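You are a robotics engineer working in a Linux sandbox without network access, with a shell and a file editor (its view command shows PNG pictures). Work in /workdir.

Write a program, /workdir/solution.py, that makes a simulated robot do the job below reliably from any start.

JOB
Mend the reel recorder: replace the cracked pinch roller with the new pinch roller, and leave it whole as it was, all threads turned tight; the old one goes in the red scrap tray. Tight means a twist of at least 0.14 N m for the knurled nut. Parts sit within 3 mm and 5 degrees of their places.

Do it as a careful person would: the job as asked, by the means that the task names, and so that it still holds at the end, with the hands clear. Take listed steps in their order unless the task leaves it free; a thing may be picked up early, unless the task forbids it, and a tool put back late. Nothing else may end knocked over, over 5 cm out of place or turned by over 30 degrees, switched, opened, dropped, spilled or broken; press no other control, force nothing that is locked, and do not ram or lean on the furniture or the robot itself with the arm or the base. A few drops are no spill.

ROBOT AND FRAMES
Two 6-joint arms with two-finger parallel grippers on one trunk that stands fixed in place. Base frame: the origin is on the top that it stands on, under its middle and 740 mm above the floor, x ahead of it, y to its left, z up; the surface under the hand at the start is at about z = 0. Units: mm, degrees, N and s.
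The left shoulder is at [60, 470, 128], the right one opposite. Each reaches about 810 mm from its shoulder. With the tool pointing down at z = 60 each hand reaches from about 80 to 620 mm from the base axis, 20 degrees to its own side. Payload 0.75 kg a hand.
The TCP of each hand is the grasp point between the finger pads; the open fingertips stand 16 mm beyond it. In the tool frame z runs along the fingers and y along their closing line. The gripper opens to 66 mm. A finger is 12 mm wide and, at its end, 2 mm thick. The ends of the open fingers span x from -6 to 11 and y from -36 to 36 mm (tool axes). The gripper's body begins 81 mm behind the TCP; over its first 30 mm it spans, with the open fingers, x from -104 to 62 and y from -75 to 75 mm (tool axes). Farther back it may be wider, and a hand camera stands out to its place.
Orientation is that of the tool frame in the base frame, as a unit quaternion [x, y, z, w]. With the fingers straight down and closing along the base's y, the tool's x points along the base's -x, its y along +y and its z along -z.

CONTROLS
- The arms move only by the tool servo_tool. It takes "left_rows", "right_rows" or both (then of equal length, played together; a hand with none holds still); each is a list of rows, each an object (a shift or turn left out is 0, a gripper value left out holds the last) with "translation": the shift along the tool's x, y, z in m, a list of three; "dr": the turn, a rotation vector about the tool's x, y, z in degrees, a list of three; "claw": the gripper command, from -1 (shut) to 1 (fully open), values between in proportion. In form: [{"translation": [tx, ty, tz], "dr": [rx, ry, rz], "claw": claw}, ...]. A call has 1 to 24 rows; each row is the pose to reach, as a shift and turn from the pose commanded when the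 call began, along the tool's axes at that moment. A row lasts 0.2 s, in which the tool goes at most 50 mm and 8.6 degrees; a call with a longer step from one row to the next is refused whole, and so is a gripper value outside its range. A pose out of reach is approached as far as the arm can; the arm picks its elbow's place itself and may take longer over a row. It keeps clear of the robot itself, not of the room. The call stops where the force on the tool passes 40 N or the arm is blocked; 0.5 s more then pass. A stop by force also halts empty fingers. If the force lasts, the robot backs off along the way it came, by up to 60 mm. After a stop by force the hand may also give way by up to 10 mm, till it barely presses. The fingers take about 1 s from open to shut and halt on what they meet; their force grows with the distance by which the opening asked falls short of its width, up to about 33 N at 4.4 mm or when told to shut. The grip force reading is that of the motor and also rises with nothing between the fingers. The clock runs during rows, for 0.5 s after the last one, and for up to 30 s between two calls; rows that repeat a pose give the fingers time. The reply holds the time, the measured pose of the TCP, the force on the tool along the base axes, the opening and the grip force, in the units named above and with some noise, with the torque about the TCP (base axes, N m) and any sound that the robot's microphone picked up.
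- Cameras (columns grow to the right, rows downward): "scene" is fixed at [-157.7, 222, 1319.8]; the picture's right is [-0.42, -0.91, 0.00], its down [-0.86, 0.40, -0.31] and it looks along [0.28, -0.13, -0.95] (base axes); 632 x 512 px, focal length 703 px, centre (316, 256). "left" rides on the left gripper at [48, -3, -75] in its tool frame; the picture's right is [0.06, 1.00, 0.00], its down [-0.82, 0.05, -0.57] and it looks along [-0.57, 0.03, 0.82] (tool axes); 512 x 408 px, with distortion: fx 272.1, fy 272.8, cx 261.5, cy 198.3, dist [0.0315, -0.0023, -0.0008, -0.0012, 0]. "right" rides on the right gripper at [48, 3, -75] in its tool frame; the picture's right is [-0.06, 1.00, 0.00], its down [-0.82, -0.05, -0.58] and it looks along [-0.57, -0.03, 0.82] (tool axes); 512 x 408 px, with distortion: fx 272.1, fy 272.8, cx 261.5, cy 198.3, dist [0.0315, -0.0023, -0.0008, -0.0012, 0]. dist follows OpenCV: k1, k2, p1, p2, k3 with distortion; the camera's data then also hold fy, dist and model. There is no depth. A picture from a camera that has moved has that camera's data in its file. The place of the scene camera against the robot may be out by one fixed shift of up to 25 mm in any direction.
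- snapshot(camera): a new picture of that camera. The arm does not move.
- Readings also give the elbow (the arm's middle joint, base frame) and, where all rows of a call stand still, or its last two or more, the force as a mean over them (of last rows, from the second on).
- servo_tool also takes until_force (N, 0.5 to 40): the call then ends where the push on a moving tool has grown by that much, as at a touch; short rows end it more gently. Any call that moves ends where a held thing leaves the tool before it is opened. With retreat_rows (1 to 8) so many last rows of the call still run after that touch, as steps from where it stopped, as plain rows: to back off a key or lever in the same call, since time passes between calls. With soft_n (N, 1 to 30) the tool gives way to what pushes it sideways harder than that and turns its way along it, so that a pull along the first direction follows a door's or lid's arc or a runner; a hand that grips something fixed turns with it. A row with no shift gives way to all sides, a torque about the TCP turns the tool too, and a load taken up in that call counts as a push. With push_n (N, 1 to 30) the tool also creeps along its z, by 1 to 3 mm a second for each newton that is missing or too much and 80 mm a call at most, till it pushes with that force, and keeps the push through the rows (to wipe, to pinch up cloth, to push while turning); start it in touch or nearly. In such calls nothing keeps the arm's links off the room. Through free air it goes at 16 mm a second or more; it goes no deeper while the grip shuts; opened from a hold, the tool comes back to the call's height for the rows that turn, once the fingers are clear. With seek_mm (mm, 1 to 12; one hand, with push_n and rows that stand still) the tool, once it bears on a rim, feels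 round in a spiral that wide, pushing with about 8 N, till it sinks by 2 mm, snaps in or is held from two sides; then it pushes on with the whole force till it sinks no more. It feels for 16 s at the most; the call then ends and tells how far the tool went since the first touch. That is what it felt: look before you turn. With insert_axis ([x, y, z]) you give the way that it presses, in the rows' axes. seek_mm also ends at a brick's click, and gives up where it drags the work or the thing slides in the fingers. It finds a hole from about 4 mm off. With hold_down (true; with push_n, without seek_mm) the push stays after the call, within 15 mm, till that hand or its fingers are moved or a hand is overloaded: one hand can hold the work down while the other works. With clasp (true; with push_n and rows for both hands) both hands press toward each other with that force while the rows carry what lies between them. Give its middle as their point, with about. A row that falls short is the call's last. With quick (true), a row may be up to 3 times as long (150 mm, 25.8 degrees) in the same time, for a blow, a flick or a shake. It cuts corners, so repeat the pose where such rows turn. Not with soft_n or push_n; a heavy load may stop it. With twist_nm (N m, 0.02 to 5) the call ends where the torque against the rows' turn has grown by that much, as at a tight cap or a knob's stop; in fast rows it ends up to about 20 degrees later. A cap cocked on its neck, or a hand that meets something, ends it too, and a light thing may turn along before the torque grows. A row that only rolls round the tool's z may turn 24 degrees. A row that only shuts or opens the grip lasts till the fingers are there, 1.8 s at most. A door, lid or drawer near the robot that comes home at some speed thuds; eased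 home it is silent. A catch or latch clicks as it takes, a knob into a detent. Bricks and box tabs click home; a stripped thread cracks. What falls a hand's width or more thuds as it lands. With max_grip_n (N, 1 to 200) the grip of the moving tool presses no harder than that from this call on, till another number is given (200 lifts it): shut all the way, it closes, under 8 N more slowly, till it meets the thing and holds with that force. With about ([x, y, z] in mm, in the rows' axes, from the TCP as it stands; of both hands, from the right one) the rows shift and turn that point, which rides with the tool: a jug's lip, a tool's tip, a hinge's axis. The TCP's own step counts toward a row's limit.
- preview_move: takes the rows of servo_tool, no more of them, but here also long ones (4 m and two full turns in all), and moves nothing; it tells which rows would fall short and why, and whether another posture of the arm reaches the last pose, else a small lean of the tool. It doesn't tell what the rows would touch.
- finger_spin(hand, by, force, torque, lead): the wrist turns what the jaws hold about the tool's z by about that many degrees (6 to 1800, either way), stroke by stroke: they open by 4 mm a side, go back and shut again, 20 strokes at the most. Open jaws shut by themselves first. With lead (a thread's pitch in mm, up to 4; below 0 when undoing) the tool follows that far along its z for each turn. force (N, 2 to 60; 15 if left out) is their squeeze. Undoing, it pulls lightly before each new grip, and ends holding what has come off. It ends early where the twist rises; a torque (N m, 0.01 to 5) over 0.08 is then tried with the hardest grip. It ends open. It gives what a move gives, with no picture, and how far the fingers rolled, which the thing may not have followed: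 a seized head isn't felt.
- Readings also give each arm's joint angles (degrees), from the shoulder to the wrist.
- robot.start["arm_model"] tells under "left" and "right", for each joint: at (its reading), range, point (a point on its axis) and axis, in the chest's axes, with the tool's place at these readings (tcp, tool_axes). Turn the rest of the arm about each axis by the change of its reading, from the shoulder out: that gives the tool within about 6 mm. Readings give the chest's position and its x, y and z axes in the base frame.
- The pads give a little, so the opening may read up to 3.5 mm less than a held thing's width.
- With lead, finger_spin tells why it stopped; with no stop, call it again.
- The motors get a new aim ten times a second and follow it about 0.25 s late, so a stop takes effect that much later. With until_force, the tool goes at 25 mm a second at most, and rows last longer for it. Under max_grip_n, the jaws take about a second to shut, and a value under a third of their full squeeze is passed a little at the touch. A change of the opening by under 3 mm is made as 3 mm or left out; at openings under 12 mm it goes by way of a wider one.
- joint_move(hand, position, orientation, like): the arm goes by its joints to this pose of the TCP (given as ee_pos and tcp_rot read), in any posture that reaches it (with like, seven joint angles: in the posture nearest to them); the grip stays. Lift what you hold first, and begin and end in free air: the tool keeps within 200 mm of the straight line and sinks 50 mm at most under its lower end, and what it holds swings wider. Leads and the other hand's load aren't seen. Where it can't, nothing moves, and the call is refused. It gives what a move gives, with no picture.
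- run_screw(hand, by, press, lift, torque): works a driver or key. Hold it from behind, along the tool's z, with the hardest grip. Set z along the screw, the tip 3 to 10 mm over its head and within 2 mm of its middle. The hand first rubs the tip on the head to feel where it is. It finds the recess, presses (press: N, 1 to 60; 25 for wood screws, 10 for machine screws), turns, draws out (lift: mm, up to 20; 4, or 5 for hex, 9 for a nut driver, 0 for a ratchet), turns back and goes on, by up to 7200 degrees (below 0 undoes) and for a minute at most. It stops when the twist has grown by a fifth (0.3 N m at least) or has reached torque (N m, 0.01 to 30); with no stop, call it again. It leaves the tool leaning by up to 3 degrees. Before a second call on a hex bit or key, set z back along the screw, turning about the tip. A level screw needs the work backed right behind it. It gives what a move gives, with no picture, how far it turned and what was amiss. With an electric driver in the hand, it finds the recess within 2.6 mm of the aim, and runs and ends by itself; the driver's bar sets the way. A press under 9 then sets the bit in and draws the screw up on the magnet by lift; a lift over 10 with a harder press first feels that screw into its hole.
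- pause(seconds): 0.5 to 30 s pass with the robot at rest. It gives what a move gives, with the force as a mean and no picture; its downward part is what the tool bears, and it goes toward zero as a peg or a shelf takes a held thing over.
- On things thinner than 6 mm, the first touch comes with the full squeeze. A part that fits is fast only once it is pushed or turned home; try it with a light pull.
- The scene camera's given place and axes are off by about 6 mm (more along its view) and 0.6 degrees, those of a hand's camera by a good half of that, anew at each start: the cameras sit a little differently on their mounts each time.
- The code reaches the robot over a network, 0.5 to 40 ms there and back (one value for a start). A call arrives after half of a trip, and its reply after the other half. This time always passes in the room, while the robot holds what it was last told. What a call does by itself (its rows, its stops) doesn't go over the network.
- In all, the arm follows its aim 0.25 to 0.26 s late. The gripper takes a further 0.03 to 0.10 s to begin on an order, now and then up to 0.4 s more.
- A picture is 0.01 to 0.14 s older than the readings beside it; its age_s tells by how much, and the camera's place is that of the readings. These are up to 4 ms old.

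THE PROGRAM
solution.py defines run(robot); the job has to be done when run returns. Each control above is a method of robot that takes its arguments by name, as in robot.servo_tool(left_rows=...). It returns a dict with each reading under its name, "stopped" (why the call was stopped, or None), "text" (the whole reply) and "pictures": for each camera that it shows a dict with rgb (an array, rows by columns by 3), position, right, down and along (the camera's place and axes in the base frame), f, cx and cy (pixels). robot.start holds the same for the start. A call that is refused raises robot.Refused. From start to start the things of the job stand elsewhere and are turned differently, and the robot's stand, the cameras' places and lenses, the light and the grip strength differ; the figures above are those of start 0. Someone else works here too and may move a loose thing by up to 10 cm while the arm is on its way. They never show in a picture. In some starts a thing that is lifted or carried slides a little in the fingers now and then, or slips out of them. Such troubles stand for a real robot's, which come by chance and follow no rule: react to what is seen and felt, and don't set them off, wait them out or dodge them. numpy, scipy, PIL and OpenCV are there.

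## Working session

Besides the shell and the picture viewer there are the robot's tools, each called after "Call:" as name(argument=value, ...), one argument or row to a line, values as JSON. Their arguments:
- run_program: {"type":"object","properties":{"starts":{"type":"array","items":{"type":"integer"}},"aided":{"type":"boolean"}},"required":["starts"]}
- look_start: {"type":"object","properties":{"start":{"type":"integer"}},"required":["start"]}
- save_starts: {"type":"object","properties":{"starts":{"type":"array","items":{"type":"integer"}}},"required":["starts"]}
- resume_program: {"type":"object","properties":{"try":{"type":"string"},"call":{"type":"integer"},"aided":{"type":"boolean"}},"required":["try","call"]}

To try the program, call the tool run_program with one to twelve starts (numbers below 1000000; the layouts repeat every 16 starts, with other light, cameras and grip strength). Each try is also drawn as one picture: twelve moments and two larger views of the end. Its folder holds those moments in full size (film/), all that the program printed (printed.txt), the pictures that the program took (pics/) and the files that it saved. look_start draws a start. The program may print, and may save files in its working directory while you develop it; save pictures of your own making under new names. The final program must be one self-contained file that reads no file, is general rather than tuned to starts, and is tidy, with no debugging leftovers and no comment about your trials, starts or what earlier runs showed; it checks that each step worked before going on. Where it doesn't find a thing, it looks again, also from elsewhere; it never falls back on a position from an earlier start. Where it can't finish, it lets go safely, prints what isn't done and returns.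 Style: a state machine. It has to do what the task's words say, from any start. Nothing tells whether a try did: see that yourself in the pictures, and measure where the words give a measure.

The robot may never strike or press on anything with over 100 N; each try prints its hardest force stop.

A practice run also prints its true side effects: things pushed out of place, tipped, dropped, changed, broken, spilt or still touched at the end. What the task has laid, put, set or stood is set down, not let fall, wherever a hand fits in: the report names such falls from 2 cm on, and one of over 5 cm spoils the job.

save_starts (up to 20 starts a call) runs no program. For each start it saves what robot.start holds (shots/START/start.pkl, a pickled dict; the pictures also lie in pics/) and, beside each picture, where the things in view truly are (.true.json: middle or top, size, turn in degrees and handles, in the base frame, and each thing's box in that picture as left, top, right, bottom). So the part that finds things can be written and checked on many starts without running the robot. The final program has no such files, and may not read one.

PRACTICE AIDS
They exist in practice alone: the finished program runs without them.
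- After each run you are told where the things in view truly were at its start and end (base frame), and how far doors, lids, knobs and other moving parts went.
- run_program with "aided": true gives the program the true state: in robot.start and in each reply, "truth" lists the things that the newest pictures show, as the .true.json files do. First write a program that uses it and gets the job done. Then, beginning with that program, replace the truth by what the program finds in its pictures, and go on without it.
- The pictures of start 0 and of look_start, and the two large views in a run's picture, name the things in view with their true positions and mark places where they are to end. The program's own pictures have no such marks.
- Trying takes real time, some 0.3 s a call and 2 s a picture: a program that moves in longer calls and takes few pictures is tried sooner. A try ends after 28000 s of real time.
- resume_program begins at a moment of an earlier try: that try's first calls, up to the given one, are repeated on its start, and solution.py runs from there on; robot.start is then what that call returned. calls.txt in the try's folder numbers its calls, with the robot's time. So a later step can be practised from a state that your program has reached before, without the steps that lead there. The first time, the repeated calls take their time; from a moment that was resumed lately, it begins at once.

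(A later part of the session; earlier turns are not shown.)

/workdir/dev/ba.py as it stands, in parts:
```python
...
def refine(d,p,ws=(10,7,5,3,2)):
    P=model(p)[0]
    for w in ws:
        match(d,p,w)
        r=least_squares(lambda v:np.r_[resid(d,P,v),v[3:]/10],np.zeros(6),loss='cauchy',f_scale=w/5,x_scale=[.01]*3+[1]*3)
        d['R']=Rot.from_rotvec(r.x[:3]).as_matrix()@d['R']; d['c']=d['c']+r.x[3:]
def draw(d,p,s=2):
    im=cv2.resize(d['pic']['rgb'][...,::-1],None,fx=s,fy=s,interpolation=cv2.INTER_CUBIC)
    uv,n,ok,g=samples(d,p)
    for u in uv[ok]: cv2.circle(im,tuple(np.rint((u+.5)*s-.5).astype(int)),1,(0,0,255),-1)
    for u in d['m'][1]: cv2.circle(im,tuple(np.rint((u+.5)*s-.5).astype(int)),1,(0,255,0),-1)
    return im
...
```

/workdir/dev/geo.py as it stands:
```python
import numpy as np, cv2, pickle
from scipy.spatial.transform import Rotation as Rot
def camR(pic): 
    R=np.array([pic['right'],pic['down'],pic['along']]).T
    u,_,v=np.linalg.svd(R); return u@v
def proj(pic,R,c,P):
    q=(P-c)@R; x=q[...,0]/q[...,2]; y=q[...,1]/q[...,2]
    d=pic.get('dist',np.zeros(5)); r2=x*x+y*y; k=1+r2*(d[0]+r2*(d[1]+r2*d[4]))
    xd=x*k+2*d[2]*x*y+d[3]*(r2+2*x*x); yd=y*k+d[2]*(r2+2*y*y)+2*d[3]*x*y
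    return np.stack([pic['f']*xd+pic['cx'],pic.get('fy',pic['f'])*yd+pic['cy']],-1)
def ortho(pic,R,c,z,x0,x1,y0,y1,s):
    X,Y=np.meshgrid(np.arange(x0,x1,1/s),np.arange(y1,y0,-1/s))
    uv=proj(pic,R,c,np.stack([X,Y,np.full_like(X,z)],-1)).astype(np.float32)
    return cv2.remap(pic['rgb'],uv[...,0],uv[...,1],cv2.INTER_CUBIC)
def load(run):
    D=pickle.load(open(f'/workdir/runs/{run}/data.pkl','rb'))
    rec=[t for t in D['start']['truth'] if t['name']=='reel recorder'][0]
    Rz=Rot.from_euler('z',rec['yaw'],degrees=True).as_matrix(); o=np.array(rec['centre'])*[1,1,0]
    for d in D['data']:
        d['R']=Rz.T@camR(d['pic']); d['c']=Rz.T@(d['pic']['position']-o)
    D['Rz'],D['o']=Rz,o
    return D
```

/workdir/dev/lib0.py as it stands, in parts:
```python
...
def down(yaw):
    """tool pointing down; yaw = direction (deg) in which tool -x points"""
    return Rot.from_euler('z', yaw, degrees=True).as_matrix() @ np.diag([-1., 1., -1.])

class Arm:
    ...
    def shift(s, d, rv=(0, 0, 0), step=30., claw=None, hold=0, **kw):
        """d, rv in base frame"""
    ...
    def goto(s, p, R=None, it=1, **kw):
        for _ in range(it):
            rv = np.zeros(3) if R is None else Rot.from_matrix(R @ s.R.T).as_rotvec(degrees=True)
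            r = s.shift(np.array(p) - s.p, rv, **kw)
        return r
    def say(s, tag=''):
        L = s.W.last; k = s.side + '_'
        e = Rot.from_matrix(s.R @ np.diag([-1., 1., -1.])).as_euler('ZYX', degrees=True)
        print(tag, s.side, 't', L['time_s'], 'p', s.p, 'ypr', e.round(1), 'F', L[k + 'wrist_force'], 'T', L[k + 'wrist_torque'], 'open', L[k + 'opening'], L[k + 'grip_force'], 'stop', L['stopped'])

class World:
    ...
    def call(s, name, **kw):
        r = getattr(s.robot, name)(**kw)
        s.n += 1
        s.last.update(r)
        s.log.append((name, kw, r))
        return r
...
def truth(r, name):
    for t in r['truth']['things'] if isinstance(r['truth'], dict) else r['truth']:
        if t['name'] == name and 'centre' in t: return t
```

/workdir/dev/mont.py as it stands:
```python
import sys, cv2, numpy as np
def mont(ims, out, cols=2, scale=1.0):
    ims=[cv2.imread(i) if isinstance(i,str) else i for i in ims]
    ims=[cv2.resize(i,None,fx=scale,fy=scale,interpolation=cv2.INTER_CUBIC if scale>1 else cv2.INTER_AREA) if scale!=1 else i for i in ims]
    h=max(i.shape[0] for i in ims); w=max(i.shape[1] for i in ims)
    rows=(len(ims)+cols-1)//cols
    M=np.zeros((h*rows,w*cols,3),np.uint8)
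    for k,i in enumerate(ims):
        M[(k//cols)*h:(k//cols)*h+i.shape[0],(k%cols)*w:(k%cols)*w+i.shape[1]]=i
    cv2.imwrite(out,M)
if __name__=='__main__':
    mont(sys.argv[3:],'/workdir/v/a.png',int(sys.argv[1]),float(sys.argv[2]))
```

```bash
cd /workdir/dev; cat > ba3.py <<'EOF'
from ba import *
A,p=pickle.load(open('A2.pkl','rb'))
s=122/124
for k in p:
    if k in ('aL','aR'): continue
    p[k]=66+(p[k]-66)*s if k in ('vz','pz','rz','nz','sz') else p[k]*s
print({k:round(float(v),2) for k,v in p.items()})
for d in A:
    d['c']=(d['c']-[0,0,66])*s+[0,0,66]; refine(d,p,(2,2))
pickle.dump((A,p),open('A3.pkl','wb'))
for d in A:
    if d['id'][0]!='005_start3': continue
    D=d['read']; 
    print(d['id'][1],d['side'],len(d['m'][0]),Rot.from_matrix(d['R']@d['R0'].T).as_rotvec(degrees=True).round(1),(d['c']-d['c0']).round(1), D[d['side']+'_joint angles'], D[d['side']+'_wrist_force'])
from mont import mont
mont([draw(d,p) for d in A if d['id'] in [('005_start3',25),('005_start3',27)]],'../v/a.png',2,.75)
EOF
time python3 ba3.py
```

```text
{'da': 122.0, 'db': 92.07, 'vx0': -112.29, 'vx1': -70.5, 'vy0': -76.39, 'vy1': -43.11, 'vz': 66.08, 'px0': -55.27, 'px1': 55.13, 'py0': -62.07, 'py1': -23.85, 'pz': 70.3, 'rx': 63.83, 'ry': 36.92, 'rz': 78.42, 'rR': 52.02, 'hr': 14.73, 'hd': 30.95, 'aL': 100.01, 'aR': 20.02, 'nx': 23.92, 'ny': -45.89, 'nz': 106.62, 'nr': 3.22, 'ba': 295.16, 'by0': -105.27, 'by1': 140.69, 'sx': 50.04, 'sy0': -47.03, 'sy1': -38.8, 'sz': 113.53, 'lx': -63.96, 'ly': 36.99}
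0 left 366 [ 1.4 -2.3  4.5] [  6.2 -14.6  -0.2] [67.8, 20.4, 0.0, 55.9, 0.1, 103.9, -11.4] [6.8, -18.7, 8.5]
1 left 413 [ 2.8 -2.4  4.1] [  5.7 -15.   -2.3] [69.6, 37.2, 0.0, 37.9, -4.2, 124.7, -11.1] [-8.3, 21.6, -11.1]
2 left 416 [ 2.9 -2.3  4.1] [  5.9 -14.9  -2.3] [69.6, 38.2, 0.0, 36.9, -4.2, 125.2, -11.1] [-7.5, 23.6, -10.0]
3 left 250 [ 1.3 -2.4  4.3] [  5.8 -14.6  -0.3] [71.4, 21.9, 0.0, 69.1, 0.0, 88.7, -7.9] [6.1, -17.1, 3.7]
15 left 404 [ 1.4 -2.3  4.5] [  6.3 -14.4   0.1] [68.1, 20.4, 0.0, 55.3, 0.2, 104.2, -10.9] [-3.3, 7.5, -2.6]
16 left 462 [ 2.8 -2.3  4.1] [  5.8 -14.6  -2.3] [69.4, 38.0, 0.0, 36.9, -4.0, 125.1, -11.4] [-4.7, 14.8, -6.6]
17 left 462 [ 2.8 -2.3  4.1] [  5.8 -14.8  -2.3] [69.4, 38.1, 0.0, 36.8, -3.9, 125.2, -11.4] [-1.3, 6.2, -1.9]
18 left 317 [ 1.2 -2.4  4.3] [  6.3 -14.4  -0.4] [71.5, 21.9, 0.0, 69.0, -0.1, 89.0, -7.5] [6.3, -17.8, 4.7]
19 left 384 [ 3.  -2.4  3.8] [  5.7 -14.8  -2.8] [72.1, 38.0, 0.0, 51.3, -3.2, 115.6, -7.8] [-5.5, 20.9, -5.3]
20 left 329 [ 2.9 -2.4  4. ] [  5.4 -15.   -3.2] [72.8, 50.8, 0.0, 28.3, -3.2, 125.9, -7.6] [-6.3, 20.8, -4.5]
21 left 325 [ 2.9 -2.4  4. ] [  5.5 -15.   -3. ] [72.9, 51.0, 0.0, 28.1, -3.2, 125.5, -7.6] [-3.8, 12.5, -1.7]
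22 left 319 [ 2.9 -2.4  4. ] [  5.4 -14.9  -3.1] [72.9, 52.0, 0.0, 26.1, -3.4, 126.3, -7.7] [-7.5, 24.5, -6.2]
23 left 351 [ 3.4 -2.2  3.8] [  5.1 -14.7  -2.5] [65.1, 51.0, 0.0, 27.8, -7.2, 125.5, -17.0] [4.4, -13.9, -0.1]
24 left 194 [ 1.2 -2.4  4.4] [  5.5 -15.   -0.6] [72.8, 38.0, 0.0, 44.1, -0.4, 97.8, -6.4] [5.4, -15.8, 1.5]
25 left 157 [ 1.2 -2.4  4.3] [  5.5 -14.7  -0.9] [72.4, 37.0, 0.0, 53.1, 0.2, 89.8, -6.7] [-3.2, 6.8, -5.8]
26 left 199 [ 1.  -2.4  4.3] [  7.5 -13.8  -0.7] [72.4, 37.0, 0.0, 51.7, 0.1, 90.5, 23.4] [-0.8, 1.8, 0.5]
27 left 220 [ 1.1 -2.4  4.1] [  9.  -11.5  -0.6] [72.6, 37.8, 0.0, 52.3, -0.3, 90.6, 53.7] [-5.9, 17.9, -4.6]
28 left 352 [ 1.2 -2.5  4.4] [  9.6 -11.2   0.7] [72.7, 39.0, 0.0, 40.7, 0.1, 100.3, 83.7] [-3.6, 9.3, -4.3]
29 left 405 [ 1.5 -0.1  5.2] [ 9.4 -9.8 -0.9] [60.1, 39.9, 0.0, 38.3, 25.4, 108.7, 78.1] [-3.1, 5.0, -2.8]
30 left 95 [ 1.1 -2.4  4.3] [-11.2 -12.8   0.2] [72.6, 37.1, 0.0, 53.3, 0.0, 89.5, -52.2] [6.5, -22.7, 4.8]
31 left 210 [-0.5 -2.5  3.8] [  5.1 -14.2   1.9] [70.4, 9.2, 0.0, 99.2, 4.7, 46.4, -10.8] [2.8, -8.2, 0.2]
32 left 221 [ 1.2 -2.4  4.5] [  5.8 -14.8  -0.7] [72.6, 41.1, 0.0, 32.4, 0.1, 106.7, -6.4] [-5.0, 17.6, -6.7]
39 right 420 [-2.1  1.   1.7] [-2.6  3.3 -3.6] [64.8, 19.3, 0.0, 57.6, -0.1, 103.1, -36.6] [-6.6, -15.2, -9.6]
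40 right 460 [-2.8  0.7  1.3] [-0.7  3.9 -5.5] [69.3, 32.3, 0.0, 46.7, -11.6, 117.9, -35.3] [3.1, 8.3, 6.6]
41 right 310 [-2.3  0.8  1.3] [-3.5  3.5 -3.1] [69.9, 20.9, 0.0, 70.6, 0.1, 88.5, -31.2] [6.0, 14.5, 3.9]
42 right 283 [-2.2  0.8  1. ] [-4.2  3.3 -2.7] [70.0, 21.3, 0.0, 78.3, 0.1, 79.6, -31.1] [-0.3, -1.2, 2.3]
43 right 302 [-1.4  1.3  1. ] [-7.6  3.9  0.5] [57.6, 1.9, 0.0, 109.6, 22.0, 52.0, -54.5] [5.7, 11.1, 1.0]
44 right 268 [-2.2  0.9  1. ] [-0.7  7.  -1.7] [69.9, 22.2, 0.0, 78.2, -0.1, 79.6, 14.1] [-4.7, -14.1, -3.9]
45 right 317 [-2.3  0.8  1.4] [-3.   3.4 -3.2] [70.0, 22.3, 0.0, 65.8, -0.2, 93.4, -31.1] [-0.8, -1.4, -7.2]
46 right 427 [-1.9  1.4  1.2] [-5.2  3.5 -4.2] [49.9, -9.1, 0.0, 105.2, 0.2, 83.3, -51.0] [5.4, 4.5, 4.7]
47 right 166 [-3.   2.1  0.2] [-16.7   4.1  -9. ] [50.6, -2.6, 0.0, 118.8, -0.2, 63.9, -50.7] [0.6, -0.4, 3.5]
real	0m1.956s
user	0m1.714s
sys	0m0.442s
```

View /workdir/v/a.png

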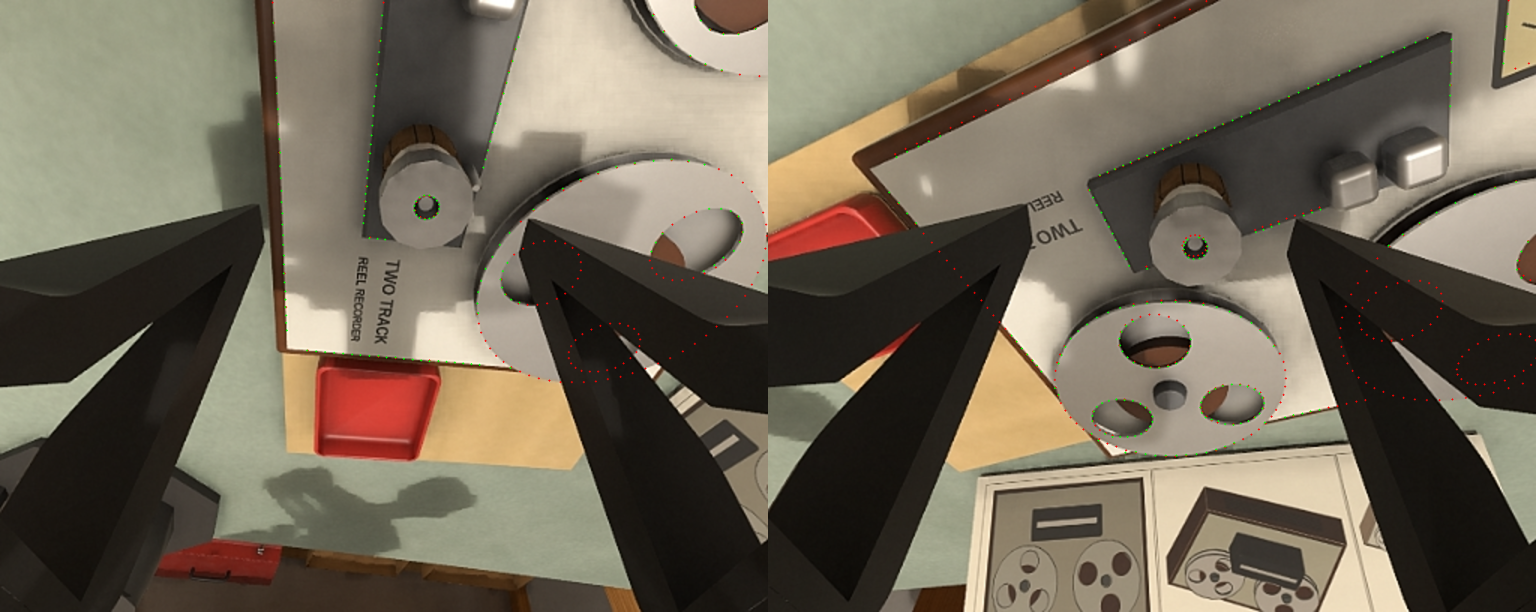

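```bash
cd /workdir/dev
cat > kin.py <<'EOF'
from ba import *
A,p=pickle.load(open('A3.pkl','rb'))
J=[0,1,3,4,5,6]
def fk(m,q):
    R=np.eye(3); t=np.zeros(3); pts=[]; axs=[]
    for j in J:
        a=np.array(m['axis'][j]); a=a/np.linalg.norm(a); o=np.array(m['point'][j])+[0,0,128]
        pts.append(R@o+t); axs.append(R@a)
        Q=Rot.from_rotvec(a*np.radians(q[j]-m['at'][j])).as_matrix()
        t=R@(o-Q@o)+t; R=R@Q
    return R,t,np.array(pts),np.array(axs)
for run in ('005_start0','005_start3','005_start12'):
    D=load(run); st=D['start']
    for side in ('left','right'):
        m=st['arm_model'][side]
        B=[d for d in A if d['id'][0]==run and d['side']==side and len(d['m'][0])>140 and d['id'][1] not in(47,30)]
        mount=np.array([48,-3 if side=='left' else 3,-75.])
        pre=[]
        for d in B:
            q=np.array(d['read'][side+'_joint angles']); R,t,pts,axs=fk(m,q)
            tcp=R@(np.array(m['tcp'])+[0,0,128])+t
            Rt=Rot.from_quat(d['read'][side+'_tcp_rot']).as_matrix(); pr=np.array(d['read'][side+'_ee_pos'])
            cm=[(pts[1]+pts[2])/2,(pts[2]+pts[4])/2,(pts[4]+tcp)/2]
            g=np.zeros(7)
            for k,j in enumerate(J):
                g[j]=sum(w*np.cross(c-pts[k],[0,0,-1])@axs[k] for w,c,l in zip((.8,.8,1.),cm,(1,2,4)) if k<=l)/1000
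            pre.append((q,R,t,g,Rt,tcp-pr,Rt.T@(d['pic']['position']-pr)))
        if run=='005_start0': print('fk err',np.abs([x[5] for x in pre]).max(0),'mount',np.mean([x[6] for x in pre],0))
        def res(v,sag):
            out=[]
            Rw=Rot.from_rotvec([0,0,np.radians(v[14])]).as_matrix()@D['Rz']; o=D['o']+[v[12],v[13],v[15]]
            for d,(q,R,t,g,Rt,_,_) in zip(B,pre):
                dq=np.zeros(7); dq[J]=v[:6]; 
                if sag: dq[[1,3,5]]+=v[16:19]*g[[1,3,5]]; dq[4]+=v[18]*g[4]
                R2,t2,_,_=fk(m,q+dq); dR=R2@R.T
                c=dR@(d['pic']['position']+Rt@v[6:9]-t)+t2
                Rc=dR@Rt@Rot.from_rotvec(np.radians(v[9:12])).as_matrix()@Rt.T@camR(d['pic'])
                out.append(np.r_[Rw.T@(c-o)-d['c'],Rot.from_matrix(Rw.T@Rc@d['R'].T).as_rotvec(degrees=True)*3])
            return np.array(out)
        sg=np.array([3]*6+[3]*3+[.35]*3+[.5,.5,.3,.5]+[5]*3)
        for sag in (0,1):
            r=least_squares(lambda v:np.r_[res(v,sag).ravel()/.2,v/sg],np.zeros(19))
            print(run,side,len(B),'rms',res(r.x,sag).std(0).round(2),'\n     dq',r.x[:6].round(2),'cam',r.x[6:9].round(1),r.x[9:12].round(2),'rec',r.x[12:16].round(2),'sag',r.x[16:].round(2))
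EOF
python3 kin.py
```

```text
fk err [0.73311984 0.27582886 0.61873815] mount [ 48.40483543  -2.91890715 -74.76736094]
005_start0 left 21 rms [0.33 0.46 0.37 0.24 0.15 0.18] 
     dq [ 1.07  0.45  0.23 -2.46 -0.69 -0.73] cam [-2.8 -1.7 -0.1] [-0.22  0.45  0.07] rec [-0.24  1.5  -0.67 -0.58] sag [0. 0. 0.]
005_start0 left 21 rms [0.32 0.47 0.35 0.25 0.13 0.18] 
     dq [ 1.07  0.46 -0.46 -2.46 -0.71 -0.74] cam [-2.9 -1.7 -0.2] [-0.22  0.45  0.07] rec [-0.15  1.23 -0.68 -0.63] sag [ 0.06  1.57 -1.28]
fk err [0.62830679 0.30687865 0.41037685] mount [ 47.68822012   2.95348334 -74.27059605]
005_start0 right 8 rms [0.2  0.23 0.26 0.11 0.19 0.07] 
     dq [-0.34  0.17  0.36 -1.68  2.3  -0.51] cam [-2.6 -1.2 -3. ] [-0.04 -0.4  -0.  ] rec [-1.09 -2.52 -0.92  0.02] sag [0. 0. 0.]
005_start0 right 8 rms [0.22 0.25 0.21 0.13 0.2  0.07] 
     dq [-0.35  0.25 -0.93 -1.68  2.25 -0.5 ] cam [-2.8 -1.2 -3.3] [-0.04 -0.36 -0.01] rec [-0.94 -2.04 -0.93  0.1 ] sag [-0.04  3.01 -3.  ]
005_start3 left 21 rms [0.22 0.33 0.16 0.19 0.09 0.14] 
     dq [ 1.42  0.16 -0.07 -0.98 -2.6   4.17] cam [ 0.2 -0.2 -2.4] [-0.    0.02 -0.07] rec [ 1.54 -2.48 -1.46 -0.05] sag [0. 0. 0.]
005_start3 left 21 rms [0.24 0.32 0.13 0.19 0.09 0.14] 
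     dq [ 1.42  0.03 -0.33 -0.99 -2.59  4.18] cam [ 0.2 -0.2 -2.3] [ 0.    0.04 -0.07] rec [ 1.51 -2.43 -1.45 -0.04] sag [0.12 0.66 0.2 ]
005_start3 right 8 rms [0.26 0.16 0.21 0.11 0.17 0.16] 
     dq [-0.76 -0.15 -0.5   2.07  1.09 -1.49] cam [-6.  -1.5  5.8] [-0.3  -0.04 -0.01] rec [-0.23 -0.08 -0.57  0.75] sag [0. 0. 0.]
005_start3 right 8 rms [0.27 0.15 0.18 0.13 0.14 0.15] 
     dq [-0.76 -0.08  0.55  2.07  1.08 -1.5 ] cam [-5.9 -1.5  5.7] [-0.29 -0.05 -0.01] rec [-0.26 -0.16 -0.56  0.68] sag [-0.09 -2.5   0.31]
005_start12 left 21 rms [0.17 0.22 0.31 0.14 0.12 0.15] 
     dq [-0.94 -0.51  0.37  1.13  0.6  -0.68] cam [0.2 0.7 3. ] [ 0.01 -0.19  0.02] rec [-0.98  1.19  1.03  0.4 ] sag [0. 0. 0.]
005_start12 left 21 rms [0.16 0.22 0.28 0.15 0.13 0.15] 
     dq [-0.95 -0.23  0.36  1.13  0.57 -0.71] cam [0.3 0.7 2.6] [ 0.   -0.2   0.01] rec [-0.77  0.75  1.01  0.4 ] sag [-0.24 -0.15 -0.69]
005_start12 right 8 rms [0.19 0.1  0.31 0.13 0.21 0.13] 
     dq [-0.48 -0.25  0.09  1.14  0.42 -1.52] cam [-0.3 -2.2 -0.7] [ 0.21 -0.13  0.01] rec [-0.11 -0.39  0.08  0.02] sag [0. 0. 0.]
005_start12 right 8 rms [0.18 0.12 0.27 0.12 0.19 0.13] 
     dq [-0.49 -0.2  -0.58  1.13  0.43 -1.55] cam [-0.4 -2.2 -0.8] [ 0.19 -0.12  0.  ] rec [-0.04 -0.2   0.11  0.  ] sag [ 0.01  1.48 -1.23]
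```

```bash
cd /workdir/dev
cat > e4.py <<'EOF'
def run(robot):
    W = World(robot); L, Rt = W.L, W.Rt
    rec = truth(robot.start, 'reel recorder'); yaw = rec['yaw']; o = np.array(rec['centre']) * [1, 1, 0]
    Rz = Rot.from_euler('z', yaw, degrees=True).as_matrix()
    P = lambda x, y, z: o + Rz @ np.array([x, y, z], float)
    Rt.goto([250, -300, 280], down(45))
    L.goto(P(24, -46, 260), down(yaw+90))
    L.goto(P(24, -46, 160), down(yaw+90)); L.say('start')
    for i in range(4): L.shift([0,0,0]); L.say('zero')
    for i in range(3): W.call('pause', seconds=1.0); L.say('pause')
    for i in range(2): L.shift([0,0,0], hold=5); L.say('zero5')
    for ax in range(3):
        for s in [1]*7+[-1]*12+[1]*5:
            L.shift(np.eye(3)[ax]*s*1.5); L.say(f'ax{ax} {s:+d}')
    print(W.last['text'])
EOF
cat lib0.py e4.py > ../solution.py
```

```text
(no output)
```

Call:
run_program(
  starts=[3],
  aided=true,
)

```text
start 3: the program ran to its end; ended at 68 s after 84 calls; force stops 0; side effects: none; picture: runs/006_start3/film.png
truly, at the start (base frame, mm): reel recorder middle [259.0, -4.0, 58.0], turned -79.0 degrees; new pinch roller middle [168.0, 172.0, 19.0], turned -79.0 degrees; head cover middle [217.0, -12.0, 90.0], turned -79.0 degrees; red scrap tray top [259.0, -228.0, 16.0], turned -79.0 degrees; red scrap tray middle [259.0, -228.0, 22.0], turned -79.0 degrees; recorder project board middle [277.0, -1.0, 6.0], turned -79.0 degrees; recorder leaflet middle [576.0, -60.0, 133.0], turned -91.0 degrees
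truly, at the end (base frame, mm): reel recorder middle [259.0, -4.0, 58.0], turned -79.0 degrees; new pinch roller middle [168.0, 172.0, 19.0], turned -79.0 degrees; head cover middle [217.0, -12.0, 90.0], turned -79.0 degrees; red scrap tray top [259.0, -228.0, 16.0], turned -79.0 degrees; recorder project board middle [277.0, -1.0, 6.0], turned -79.0 degrees; red scrap tray middle [259.0, -228.0, 22.0], turned -79.0 degrees; recorder leaflet middle [576.0, -60.0, 133.0], turned -91.0 degrees
144.9] ypr [11.  -0.1  1.8] F [6.7, -22.0, 5.0] T [0.21, 0.07, 0.03] open 65.9 0.0 stop None
ax2 -1 left t 59.5 p [216. -35. 144.] ypr [11.  -0.1  1.8] F [7.2, -22.2, 5.0] T [0.25, 0.1, 0.0] open 65.9 0.0 stop None
ax2 -1 left t 60.2 p [216.3 -35.  142.1] ypr [11.  0.  2.] F [7.2, -21.4, 4.9] T [0.24, 0.1, 0.02] open 65.9 0.0 stop None
ax2 -1 left t 60.9 p [216.3 -35.  139.3] ypr [11.  0.  2.] F [6.4, -22.1, 5.0] T [0.24, 0.1, 0.01] open 65.9 0.0 stop None
ax2 -1 left t 61.7 p [216.3 -34.9 137.9] ypr [11.  0.  2.] F [6.6, -23.1, 5.2] T [0.23, 0.08, 0.01] open 65.9 0.2 stop None
ax2 -1 left t 62.4 p [216.1 -34.9 137.2] ypr [11.  0.  2.] F [5.9, -20.0, 3.9] T [0.2, 0.08, 0.02] open 65.9 0.0 stop None
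ax2 -1 left t 63.1 p [216.2 -35.2 137.3] ypr [11.  -0.1  2. ] F [4.6, -15.4, 3.5] T [0.25, 0.05, -0.01] open 65.9 0.0 stop None
ax2 -1 left t 63.8 p [216.4 -35.8 136.8] ypr [11.  -0.1  1.7] F [5.7, -19.9, 4.2] T [0.2, 0.04, -0.01] open 65.9 0.1 stop None
ax2 -1 left t 64.6 p [216.6 -36.2 136.7] ypr [11.  -0.   1.5] F [5.5, -18.8, 5.6] T [0.22, 0.06, 0.02] open 65.9 0.1 stop None
ax2 +1 left t 65.3 p [216.6 -36.2 136.8] ypr [11.  -0.   1.5] F [-0.2, -3.0, -2.5] T [-0.2, -0.01, 0.02] open 65.9 0.0 stop None
ax2 +1 left t 66.0 p [216.7 -34.9 137.2] ypr [11.  0.  2.] F [-3.9, 9.9, -6.0] T [-0.23, -0.09, 0.04] open 65.9 0.0 stop None
ax2 +1 left t 66.7 p [216.5 -34.9 138.6] ypr [11.   0.1  1.8] F [-4.2, 10.3, -7.6] T [-0.21, -0.06, 0.01] open 65.9 0.1 stop None
ax2 +1 left t 67.5 p [216.5 -34.9 139.2] ypr [11.   0.1  1.8] F [-0.9, 2.7, -4.3] T [-0.25, -0.06, 0.01] open 65.9 0.1 stop None
ax2 +1 left t 68.2 p [216.4 -34.9 142.3] ypr [11.   0.1  1.8] F [-3.5, 11.1, -6.0] T [-0.21, -0.05, 0.01] open 65.9 0.0 stop None
time_s: 68.2
left_ee_pos: [216.4, -34.9, 142.3]
left_tcp_rot: [-0.096, 0.995, 0.016, -0.002]
left_wrist_force: [-3.5, 11.1, -6.0]
left_wrist_torque: [-0.21, -0.05, 0.01]
left_opening: 65.9
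left_grip_force: 0.0
left_joint angles: [72.9, 39.1, 0.0, 47.4, -0.2, 95.3, 83.8]
left_elbow: [129.1, 245.0, 323.0]
right_ee_pos: [250.2, -300.3, 282.3]
right_tcp_rot: [-0.382, 0.924, 0.003, 0.002]
right_wrist_force: [0.4, 1.8, -0.4]
right_wrist_torque: [-0.03, 0.01, -0.01]
right_opening: 65.9
right_grip_force: 0.1
right_joint angles: [41.5, -19.0, 0.0, 99.3, 0.2, 99.5, -3.4]
right_elbow: [28.8, -498.1, 431.1]
left joints allow a turn about the tool's z of: [260.0, -90.0]
chest position: [-0.0, -0.0, 128.1]
chest axes: [[1.0, 0.0, 0.0], [0.0, 1.0, 0.0], [0.0, 0.0, 1.0]]
```

```bash
cd /workdir; sed -e 's/left t//; s/ open.*//' runs/006_start3/printed.txt
```

```text
start  5.1 p [217.1 -35.2 147.8] ypr [11.   0.   1.2] F [4.8, -13.7, 4.9] T [0.2, 0.14, -0.03]
zero  5.9 p [217.1 -35.1 147.8] ypr [10.9 -0.   1.3] F [3.0, -10.3, 3.6] T [0.2, 0.12, -0.04]
zero  6.6 p [217.  -35.1 147.7] ypr [10.9 -0.   1.3] F [3.0, -9.5, 3.5] T [0.2, 0.14, -0.05]
zero  7.3 p [217.  -35.1 147.7] ypr [10.9 -0.   1.3] F [1.9, -8.6, 2.1] T [0.17, 0.15, 0.02]
zero  8.0 p [216.9 -35.1 147.7] ypr [10.9 -0.   1.3] F [3.0, -8.2, 3.2] T [0.2, 0.1, -0.02]
pause  9.5 p [216.9 -35.  147.6] ypr [10.9 -0.   1.3] F [2.1, -7.9, 2.4] T [0.12, 0.12, -0.04]
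pause  11.1 p [216.8 -35.  147.6] ypr [10.9 -0.   1.3] F [2.1, -7.1, 1.7] T [0.09, 0.09, -0.05]
pause  12.6 p [216.7 -35.  147.6] ypr [10.9 -0.   1.3] F [2.5, -6.1, 2.0] T [0.12, 0.1, -0.04]
zero5  14.3 p [216.6 -35.  147.6] ypr [10.9 -0.   1.3] F [2.5, -5.4, 1.2] T [0.08, 0.1, -0.04]
zero5  16.0 p [216.6 -35.  147.6] ypr [10.9 -0.   1.3] F [0.7, -4.2, 0.6] T [0.1, 0.12, 0.0]
ax0 +1  16.7 p [216.6 -35.  147.7] ypr [10.9 -0.   1.3] F [-3.3, 10.1, -4.5] T [-0.11, 0.0, -0.03]
ax0 +1  17.5 p [218.5 -35.  150. ] ypr [11.   0.   1.2] F [-6.1, 17.3, -6.9] T [-0.2, -0.01, 0.05]
ax0 +1  18.2 p [219.5 -35.3 150.9] ypr [11.  -0.1  0.8] F [-6.0, 18.0, -6.8] T [-0.25, -0.01, 0.03]
ax0 +1  18.9 p [221.3 -35.5 152.8] ypr [11.1 -0.1  0.6] F [-7.3, 19.8, -6.3] T [-0.27, -0.03, 0.03]
ax0 +1  19.6 p [224.1 -34.4 152.8] ypr [11.1 -0.1  0.7] F [-5.1, 16.2, -5.5] T [-0.23, -0.02, 0.0]
ax0 +1  20.4 p [224.7 -34.4 153. ] ypr [11.1 -0.1  0.7] F [-5.2, 18.9, -7.5] T [-0.26, -0.02, 0.01]
ax0 +1  21.1 p [226.7 -34.4 154.9] ypr [11.1 -0.   0.5] F [-6.9, 22.1, -8.4] T [-0.23, -0.08, 0.04]
ax0 -1  21.8 p [226.8 -34.5 154.9] ypr [11.1 -0.1  0.3] F [0.9, -3.6, 3.2] T [0.22, 0.11, 0.01]
ax0 -1  22.5 p [226.1 -34.6 154.9] ypr [11.  -0.1  0.3] F [1.8, -7.3, 3.8] T [0.17, 0.12, -0.03]
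ax0 -1  23.2 p [223.8 -34.4 151.8] ypr [11.  -0.1  0.7] F [4.7, -11.3, 4.7] T [0.21, 0.1, -0.01]
ax0 -1  24.1 p [221.7 -34.5 150.1] ypr [11.  0.  1.] F [2.9, -5.8, 3.6] T [0.09, 0.05, -0.05]
ax0 -1  24.8 p [220.9 -34.8 149.7] ypr [11.  0.  1.] F [1.8, -8.9, 3.3] T [0.11, 0.08, -0.02]
ax0 -1  25.5 p [219.9 -34.9 149.7] ypr [11.  -0.1  1. ] F [4.8, -10.1, 3.7] T [0.15, 0.1, -0.05]
ax0 -1  26.2 p [218.3 -34.8 146.3] ypr [11.   0.   1.2] F [5.1, -15.4, 4.1] T [0.24, 0.12, -0.04]
ax0 -1  27.0 p [217.3 -35.  146.1] ypr [11.  -0.   1.3] F [1.0, -2.5, -1.2] T [-0.23, -0.02, -0.01]
ax0 -1  27.7 p [216.4 -35.2 146. ] ypr [11.  -0.   1.3] F [3.4, -8.9, 2.1] T [0.03, 0.05, -0.06]
ax0 -1  28.4 p [214.  -35.2 144.7] ypr [11.  -0.   1.4] F [5.2, -16.8, 6.2] T [0.21, 0.14, -0.02]
ax0 -1  29.1 p [212.8 -35.2 143.2] ypr [11.  -0.   1.6] F [5.4, -18.4, 5.3] T [0.24, 0.14, -0.01]
ax0 -1  29.9 p [210.5 -35.4 142.5] ypr [11.  -0.1  1.7] F [3.9, -14.3, 2.8] T [-0.02, 0.03, -0.02]
ax0 +1  30.6 p [210.5 -35.4 142.6] ypr [11.  -0.1  1.7] F [3.6, -14.3, 2.4] T [0.1, 0.11, -0.03]
ax0 +1  31.3 p [210.5 -35.4 142.7] ypr [11.  -0.1  1.7] F [3.6, -9.2, -1.2] T [-0.15, 0.0, 0.01]
ax0 +1  32.0 p [212.4 -34.5 144.2] ypr [11.  -0.1  1.7] F [-3.3, 9.6, -7.2] T [-0.26, -0.01, 0.04]
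ax0 +1  32.7 p [213.6 -34.3 144.3] ypr [11.  -0.1  1.7] F [-1.5, 4.4, -4.5] T [-0.11, -0.03, 0.01]
ax0 +1  33.5 p [214.5 -34.2 144.5] ypr [11.  -0.   1.6] F [-3.7, 8.2, -5.3] T [-0.18, -0.04, 0.02]
ax1 +1  34.2 p [215.  -34.  144.7] ypr [11.  -0.   1.6] F [1.1, -5.9, 0.5] T [0.03, 0.08, 0.01]
ax1 +1  34.9 p [215.3 -33.2 141.3] ypr [11.   0.1  1.8] F [6.1, -20.9, 3.9] T [0.21, 0.09, 0.03]
ax1 +1  35.6 p [215.1 -31.7 138.4] ypr [11.   0.1  2.2] F [6.8, -23.5, 4.8] T [0.22, 0.1, 0.01]
ax1 +1  36.4 p [215.9 -30.2 137.5] ypr [11.   0.1  2.3] F [7.8, -24.4, 4.7] T [0.24, 0.1, 0.03]
ax1 +1  37.1 p [215.5 -28.1 137.7] ypr [11.   0.1  2.3] F [6.2, -23.7, 3.8] T [0.26, 0.08, 0.03]
ax1 +1  37.8 p [215.5 -26.9 137.7] ypr [11.   0.1  2.3] F [7.3, -23.2, 3.4] T [0.23, 0.09, 0.02]
ax1 +1  38.5 p [215.6 -25.5 138. ] ypr [11.   0.1  2.3] F [6.5, -22.4, 4.0] T [0.19, 0.06, 0.02]
ax1 -1  39.2 p [216.5 -25.6 137.9] ypr [11.   0.1  2.2] F [2.6, -6.3, -3.3] T [-0.18, -0.02, 0.02]
ax1 -1  40.0 p [216.3 -25.5 139.1] ypr [11.   0.1  2.2] F [-1.9, 6.6, -6.5] T [-0.23, -0.06, -0.02]
ax1 -1  40.7 p [216.8 -27.2 145. ] ypr [11.  -0.   1.6] F [-3.7, 11.0, -5.7] T [-0.23, -0.03, -0.04]
ax1 -1  41.4 p [217.3 -28.9 148.8] ypr [11.  -0.1  1.1] F [-4.5, 16.1, -6.3] T [-0.24, -0.05, -0.01]
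ax1 -1  42.1 p [217.6 -29.8 152.7] ypr [11.  -0.1  0.8] F [-5.6, 18.7, -6.0] T [-0.21, -0.05, 0.0]
ax1 -1  42.9 p [217.9 -31.2 155.4] ypr [11.  -0.   0.5] F [-6.4, 21.7, -6.1] T [-0.23, -0.05, -0.03]
ax1 -1  43.6 p [217.8 -32.8 154.5] ypr [11.  -0.2  0.4] F [-5.8, 21.7, -6.6] T [-0.23, -0.02, -0.04]
ax1 -1  44.3 p [217.5 -34.  155.1] ypr [11.  -0.   0.5] F [-6.4, 21.8, -6.9] T [-0.29, -0.06, -0.01]
ax1 -1  45.0 p [217.4 -36.  154.2] ypr [11.  -0.   0.5] F [-6.4, 23.3, -7.0] T [-0.26, -0.04, 0.0]
ax1 -1  45.8 p [217.1 -37.3 153.9] ypr [11.  -0.   0.5] F [-6.5, 21.9, -6.6] T [-0.22, -0.04, -0.01]
ax1 -1  46.5 p [217.7 -39.5 154.6] ypr [11.  -0.2  0.4] F [-6.9, 22.9, -6.2] T [-0.23, -0.02, -0.02]
ax1 -1  47.2 p [217.  -40.1 155.2] ypr [11.  -0.2  0.4] F [-6.8, 22.6, -7.5] T [-0.24, -0.05, 0.02]
ax1 +1  47.9 p [217.  -40.2 155.2] ypr [11.  -0.2  0.4] F [-4.3, 13.4, -3.3] T [-0.2, -0.05, -0.03]
ax1 +1  48.6 p [217.  -40.2 155.1] ypr [11.  -0.2  0.4] F [1.9, -7.6, 6.1] T [0.15, 0.07, -0.02]
ax1 +1  49.4 p [216.4 -38.2 147.7] ypr [11.  -0.1  1.3] F [5.1, -15.2, 5.0] T [0.26, 0.06, -0.01]
ax1 +1  50.1 p [216.5 -37.  144. ] ypr [11.  -0.   1.6] F [5.5, -19.1, 5.5] T [0.26, 0.08, 0.02]
ax1 +1  50.8 p [215.9 -35.9 141.2] ypr [11.  -0.1  2. ] F [6.0, -22.0, 4.6] T [0.19, 0.11, -0.01]
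ax2 +1  51.5 p [215.9 -35.7 141.2] ypr [11.  0.  2.] F [0.3, -0.4, -3.6] T [-0.22, -0.05, 0.02]
ax2 +1  52.3 p [216.  -35.2 141.2] ypr [11.   0.   2.1] F [3.4, -11.9, -0.4] T [-0.07, 0.02, 0.02]
ax2 +1  53.0 p [215.7 -34.5 142.8] ypr [11.   0.   2.3] F [-2.0, 5.9, -6.7] T [-0.22, -0.06, -0.02]
ax2 +1  53.7 p [215.7 -34.5 143.2] ypr [11.   0.   2.2] F [1.4, -3.1, -3.1] T [-0.09, -0.01, 0.04]
ax2 +1  54.4 p [215.7 -33.9 144.7] ypr [11.  -0.   2.4] F [-2.2, 5.2, -6.7] T [-0.23, -0.06, 0.02]
ax2 +1  55.2 p [215.5 -33.5 145.7] ypr [11.   0.1  2.4] F [-2.8, 5.3, -7.7] T [-0.2, -0.02, 0.03]
ax2 +1  55.9 p [215.8 -33.9 150.5] ypr [11.   0.   2.2] F [-2.6, 7.7, -7.3] T [-0.25, -0.07, -0.03]
ax2 -1  56.6 p [215.8 -34.  150.8] ypr [11.   0.   2.1] F [2.8, -11.4, 1.9] T [0.23, 0.09, -0.01]
ax2 -1  57.3 p [216.5 -35.2 150.5] ypr [11.  -0.1  1.8] F [5.9, -20.0, 5.2] T [0.26, 0.08, 0.05]
ax2 -1  58.0 p [216.2 -35.1 146.7] ypr [11.  -0.1  1.8] F [7.3, -21.6, 4.5] T [0.22, 0.07, -0.02]
ax2 -1  58.8 p [216.1 -34.8 144.9] ypr [11.  -0.1  1.8] F [6.7, -22.0, 5.0] T [0.21, 0.07, 0.03]
ax2 -1  59.5 p [216. -35. 144.] ypr [11.  -0.1  1.8] F [7.2, -22.2, 5.0] T [0.25, 0.1, 0.0]
ax2 -1  60.2 p [216.3 -35.  142.1] ypr [11.  0.  2.] F [7.2, -21.4, 4.9] T [0.24, 0.1, 0.02]
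ax2 -1  60.9 p [216.3 -35.  139.3] ypr [11.  0.  2.] F [6.4, -22.1, 5.0] T [0.24, 0.1, 0.01]
ax2 -1  61.7 p [216.3 -34.9 137.9] ypr [11.  0.  2.] F [6.6, -23.1, 5.2] T [0.23, 0.08, 0.01]
ax2 -1  62.4 p [216.1 -34.9 137.2] ypr [11.  0.  2.] F [5.9, -20.0, 3.9] T [0.2, 0.08, 0.02]
ax2 -1  63.1 p [216.2 -35.2 137.3] ypr [11.  -0.1  2. ] F [4.6, -15.4, 3.5] T [0.25, 0.05, -0.01]
ax2 -1  63.8 p [216.4 -35.8 136.8] ypr [11.  -0.1  1.7] F [5.7, -19.9, 4.2] T [0.2, 0.04, -0.01]
ax2 -1  64.6 p [216.6 -36.2 136.7] ypr [11.  -0.   1.5] F [5.5, -18.8, 5.6] T [0.22, 0.06, 0.02]
ax2 +1  65.3 p [216.6 -36.2 136.8] ypr [11.  -0.   1.5] F [-0.2, -3.0, -2.5] T [-0.2, -0.01, 0.02]
ax2 +1  66.0 p [216.7 -34.9 137.2] ypr [11.  0.  2.] F [-3.9, 9.9, -6.0] T [-0.23, -0.09, 0.04]
ax2 +1  66.7 p [216.5 -34.9 138.6] ypr [11.   0.1  1.8] F [-4.2, 10.3, -7.6] T [-0.21, -0.06, 0.01]
ax2 +1  67.5 p [216.5 -34.9 139.2] ypr [11.   0.1  1.8] F [-0.9, 2.7, -4.3] T [-0.25, -0.06, 0.01]
ax2 +1  68.2 p [216.4 -34.9 142.3] ypr [11.   0.1  1.8] F [-3.5, 11.1, -6.0] T [-0.21, -0.05, 0.01]
time_s: 68.2
left_ee_pos: [216.4, -34.9, 142.3]
left_tcp_rot: [-0.096, 0.995, 0.016, -0.002]
left_wrist_force: [-3.5, 11.1, -6.0]
left_wrist_torque: [-0.21, -0.05, 0.01]
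left_opening: 65.9
left_grip_force: 0.0
left_joint angles: [72.9, 39.1, 0.0, 47.4, -0.2, 95.3, 83.8]
left_elbow: [129.1, 245.0, 323.0]
right_ee_pos: [250.2, -300.3, 282.3]
right_tcp_rot: [-0.382, 0.924, 0.003, 0.002]
right_wrist_force: [0.4, 1.8, -0.4]
right_wrist_torque: [-0.03, 0.01, -0.01]
right_opening: 65.9
right_grip_force: 0.1
right_joint angles: [41.5, -19.0, 0.0, 99.3, 0.2, 99.5, -3.4]
right_elbow: [28.8, -498.1, 431.1]
left joints allow a turn about the tool's z of: [260.0, -90.0]
chest position: [-0.0, -0.0, 128.1]
chest axes: [[1.0, 0.0, 0.0], [0.0, 1.0, 0.0], [0.0, 0.0, 1.0]]
```

```bash
cd /workdir/dev && cat > kinlib.py <<'EOF'

JOINTS = [0, 1, 3, 4, 5, 6]
class Chain:
    def __init__(s, m, chest):
        s.at = np.radians(np.array(m['at'])[JOINTS])
        s.ax = np.array(m['axis'])[JOINTS]; s.ax /= np.linalg.norm(s.ax, axis=1)[:, None]
        s.pt = np.array(m['point'])[JOINTS] + chest
        u, _, v = np.linalg.svd(np.array(m['tool_axes']).T)
        s.R0 = u @ v; s.p0 = np.array(m['tcp']) + chest
    def fk(s, q):
        R = np.eye(3); t = np.zeros(3); pts = []; axs = []
        for a, o, d in zip(s.ax, s.pt, q - s.at):
            pts.append(R @ o + t); axs.append(R @ a)
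            Q = cv2.Rodrigues(a * d)[0]
            t = R @ (o - Q @ o) + t; R = R @ Q
        p = R @ s.p0 + t
        return p, R @ s.R0, np.vstack([np.cross(axs, p - np.array(pts)).T, np.array(axs).T])
    def ik(s, p, R, q):
        q = np.array(q, float)
        for _ in range(30):
            p1, R1, J = s.fk(q)
            e = np.r_[p - p1, cv2.Rodrigues(R @ R1.T)[0].ravel()]
            dq = np.linalg.solve(J, e); q += dq * min(1, .3 / max(abs(dq).max(), 1e-9))
            if abs(dq).max() < 1e-6: break
        return q
EOF
cat > e5.py <<'EOF'
def run(robot):
    W = World(robot); L, Rt = W.L, W.Rt
    rec = truth(robot.start, 'reel recorder'); yaw = rec['yaw']; o = np.array(rec['centre']) * [1, 1, 0]
    Rz = Rot.from_euler('z', yaw, degrees=True).as_matrix()
    P = lambda x, y, z: o + Rz @ np.array([x, y, z], float)
    C = Chain(robot.start['arm_model']['left'], np.array([0, 0, 128.]))
    st = dict(p=L.p, R=L.R)
    def meas(): return C.ik(L.p, L.R, np.radians(np.array(W.last['left_joint angles'])[JOINTS]))
    def play(poses, **kw):
        rows = [{'translation': list(st['R'].T @ (p - st['p']) / 1000), 'dr': list(Rot.from_matrix(st['R'].T @ R).as_rotvec(degrees=True))} for p, R in poses]
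        if 'claw' in kw:
            c = kw.pop('claw')
            for r in rows: r['claw'] = c
        L.rows(rows, **kw); st['p'], st['R'] = poses[-1]
    def line(p, R, n):
        rv = Rot.from_matrix(R @ st['R'].T).as_rotvec()
        play([(st['p'] + (p - st['p']) * i / n, Rot.from_rotvec(rv * i / n).as_matrix() @ st['R']) for i in range(1, n + 1)])
    def rep(tag):
        q = meas(); qc = C.ik(st['p'], st['R'], q); J = C.fk(q)[2]
        tau = J.T @ np.r_[np.array(W.last['left_wrist_force']) / 1000, W.last['left_wrist_torque']]
        print(tag, 'qc-q', np.degrees(qc - q).round(2), 'q', np.degrees(q - st.get('q0', q)).round(2), 'tau', tau.round(2), 'dp', (L.p - st['p']).round(1))
    np.set_printoptions(suppress=True, linewidth=200, formatter={'float': lambda x: '%5.2f' % x})
    rep('start')
    line(P(24, -46, 260), down(yaw + 90), 12); rep('up')
    line(P(24, -46, 160), down(yaw + 90), 5); rep('dn')
    q0 = st['q0'] = C.ik(st['p'], st['R'], meas())
    for s in [0.3, 0.6, 0.9, 1.2, 1.5, 1.8, 2.1, 2.4, 2.1, 1.8, 1.5, 1.2, .9, .6, .3, 0, -.3, -.6, -.9, -1.2, -1.5, -1.8, -2.1, -2.4]:
        play([C.fk(q0 + np.radians(s))[:2]]); rep('all %+.1f' % s)
    for c in (0.5, 0, -.5, 1):
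        play([(st['p'], st['R'])], claw=c); rep('claw')
    for n in (8, 16, 24, 8, 16, 24):
        line(*C.fk(q0 + np.radians(np.random.choice([-2, 2], 6)))[:2], 3); rep('away')
        amp = np.radians([1., 1.5, 1.5, 1, 1, 1])
        play([C.fk(q0 + amp * (1 - i / (n - 1)) * (-1) ** (i // 2))[:2] for i in range(n)]); rep('dither %d' % n)
    for n in (1, 1, 2, 2):
        line(*C.fk(q0 + np.radians(np.random.choice([-2, 2], 6)))[:2], 3); rep('away')
        line(*C.fk(q0)[:2], n); rep('back')
        W.call('pause', seconds=10); rep('pause10')
EOF
cat lib0.py kinlib.py e5.py > ../solution.py
```

```text
(no output)
```

Call:
run_program(
  starts=[3],
  aided=true,
)

```text
start 3: the program crashed; ended at 35 s after 36 calls; force stops 0; side effects: none; picture: runs/007_start3/film.png
truly, at the start (base frame, mm): reel recorder middle [259.0, -4.0, 58.0], turned -79.0 degrees; new pinch roller middle [168.0, 172.0, 19.0], turned -79.0 degrees; head cover middle [217.0, -12.0, 90.0], turned -79.0 degrees; red scrap tray top [259.0, -228.0, 16.0], turned -79.0 degrees; red scrap tray middle [259.0, -228.0, 22.0], turned -79.0 degrees; recorder project board middle [277.0, -1.0, 6.0], turned -79.0 degrees; recorder leaflet middle [576.0, -60.0, 133.0], turned -91.0 degrees
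truly, at the end (base frame, mm): reel recorder middle [259.0, -4.0, 58.0], turned -79.0 degrees; new pinch roller middle [168.0, 172.0, 19.0], turned -79.0 degrees; head cover middle [217.0, -12.0, 90.0], turned -79.0 degrees; red scrap tray top [259.0, -228.0, 16.0], turned -79.0 degrees; recorder project board middle [277.0, -1.0, 6.0], turned -79.0 degrees; red scrap tray middle [259.0, -228.0, 22.0], turned -79.0 degrees; recorder leaflet middle [576.0, -60.0, 133.0], turned -91.0 degrees
-q [ 3.81  5.59 -12.54 -0.62  5.10  5.90] q [-6.21 -7.99 10.14 -1.78 -7.50 -8.30] tau [ 0.38  1.03 -1.61  0.13 -1.97  0.01] dp [22.20 34.10 -16.00]
claw qc-q [ 3.83  5.67 -12.61 -0.66  5.19  5.92] q [-6.23 -8.07 10.21 -1.74 -7.59 -8.32] tau [-0.23  2.53  1.67 -0.08  0.08 -0.01] dp [22.30 34.10 -15.60]
claw qc-q [ 3.78  5.62 -12.43 -0.51  4.99  5.88] q [-6.18 -8.02 10.03 -1.89 -7.39 -8.28] tau [-0.10  2.81  2.01 -0.02  0.23  0.01] dp [22.30 34.20 -15.10]
claw qc-q [ 3.78  5.72 -12.44 -0.54  5.01  5.88] q [-6.18 -8.12 10.04 -1.86 -7.41 -8.28] tau [ 0.17  1.29  0.19  0.08 -0.51 -0.00] dp [22.20 34.20 -14.30]
away qc-q [ 3.42  8.81 -13.68 -0.02  5.74  5.71] q [-1.42 -6.81 11.68 -1.98 -7.74 -3.71] tau [-0.50 -2.13 -1.37 -0.24 -0.05  0.01] dp [22.10 35.80  9.10]
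dither 8 qc-q [ 3.50  7.16 -13.46  0.04  5.35  5.67] q [-3.50 -7.16 13.46 -0.04 -5.35 -5.67] tau [ 0.38  0.89  0.57  0.22 -0.06  0.01] dp [20.70 36.90 -5.50]
away qc-q [ 3.54  8.73 -13.44  0.57  5.96  5.15] q [-1.54 -6.73 15.44 -2.57 -3.96 -7.15] tau [-0.36 -1.88 -1.75 -0.11 -0.70  0.05] dp [23.50 36.50  9.10]
dither 16 qc-q [ 3.49  6.74 -12.99  0.26  5.36  5.66] q [-3.49 -6.74 12.99 -0.26 -5.36 -5.66] tau [-0.03 -1.22 -3.83  0.04 -2.72  0.01] dp [22.00 35.40 -6.70]
away qc-q [ 3.40  7.18 -15.28  0.07  5.84  5.46] q [-1.40 -9.18 13.28  1.93 -7.84 -7.46] tau [-0.37  0.85 -1.87 -0.19 -2.06  0.02] dp [21.10 38.40 -16.30]
Traceback (most recent call last):
  File "solution.py", line 118, in run
    play([C.fk(q0 + amp * (1 - i / (n - 1)) * (-1) ** (i // 2))[:2] for i in range(n)]); rep('dither %d' % n)
    ~~~~^^^^^^^^^^^^^^^^^^^^^^^^^^^^^^^^^^^^^^^^^^^^^^^^^^^^^^^^^^^^^^^^^^^^^^^^^^^^^^^
  File "solution.py", line 98, in play
    L.rows(rows, **kw); st['p'], st['R'] = poses[-1]
    ~~~~~~^^^^^^^^^^^^
  File "solution.py", line 17, in rows
    return s.W.call('servo_tool', **{s.side + '_rows': rows}, **kw)
           ~~~~~~~~^^^^^^^^^^^^^^^^^^^^^^^^^^^^^^^^^^^^^^^^^^^^^^^^
  File "solution.py", line 45, in call
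    r = getattr(s.robot, name)(**kw)
Refused: row 1 steps farther than a row can; nothing moved
```

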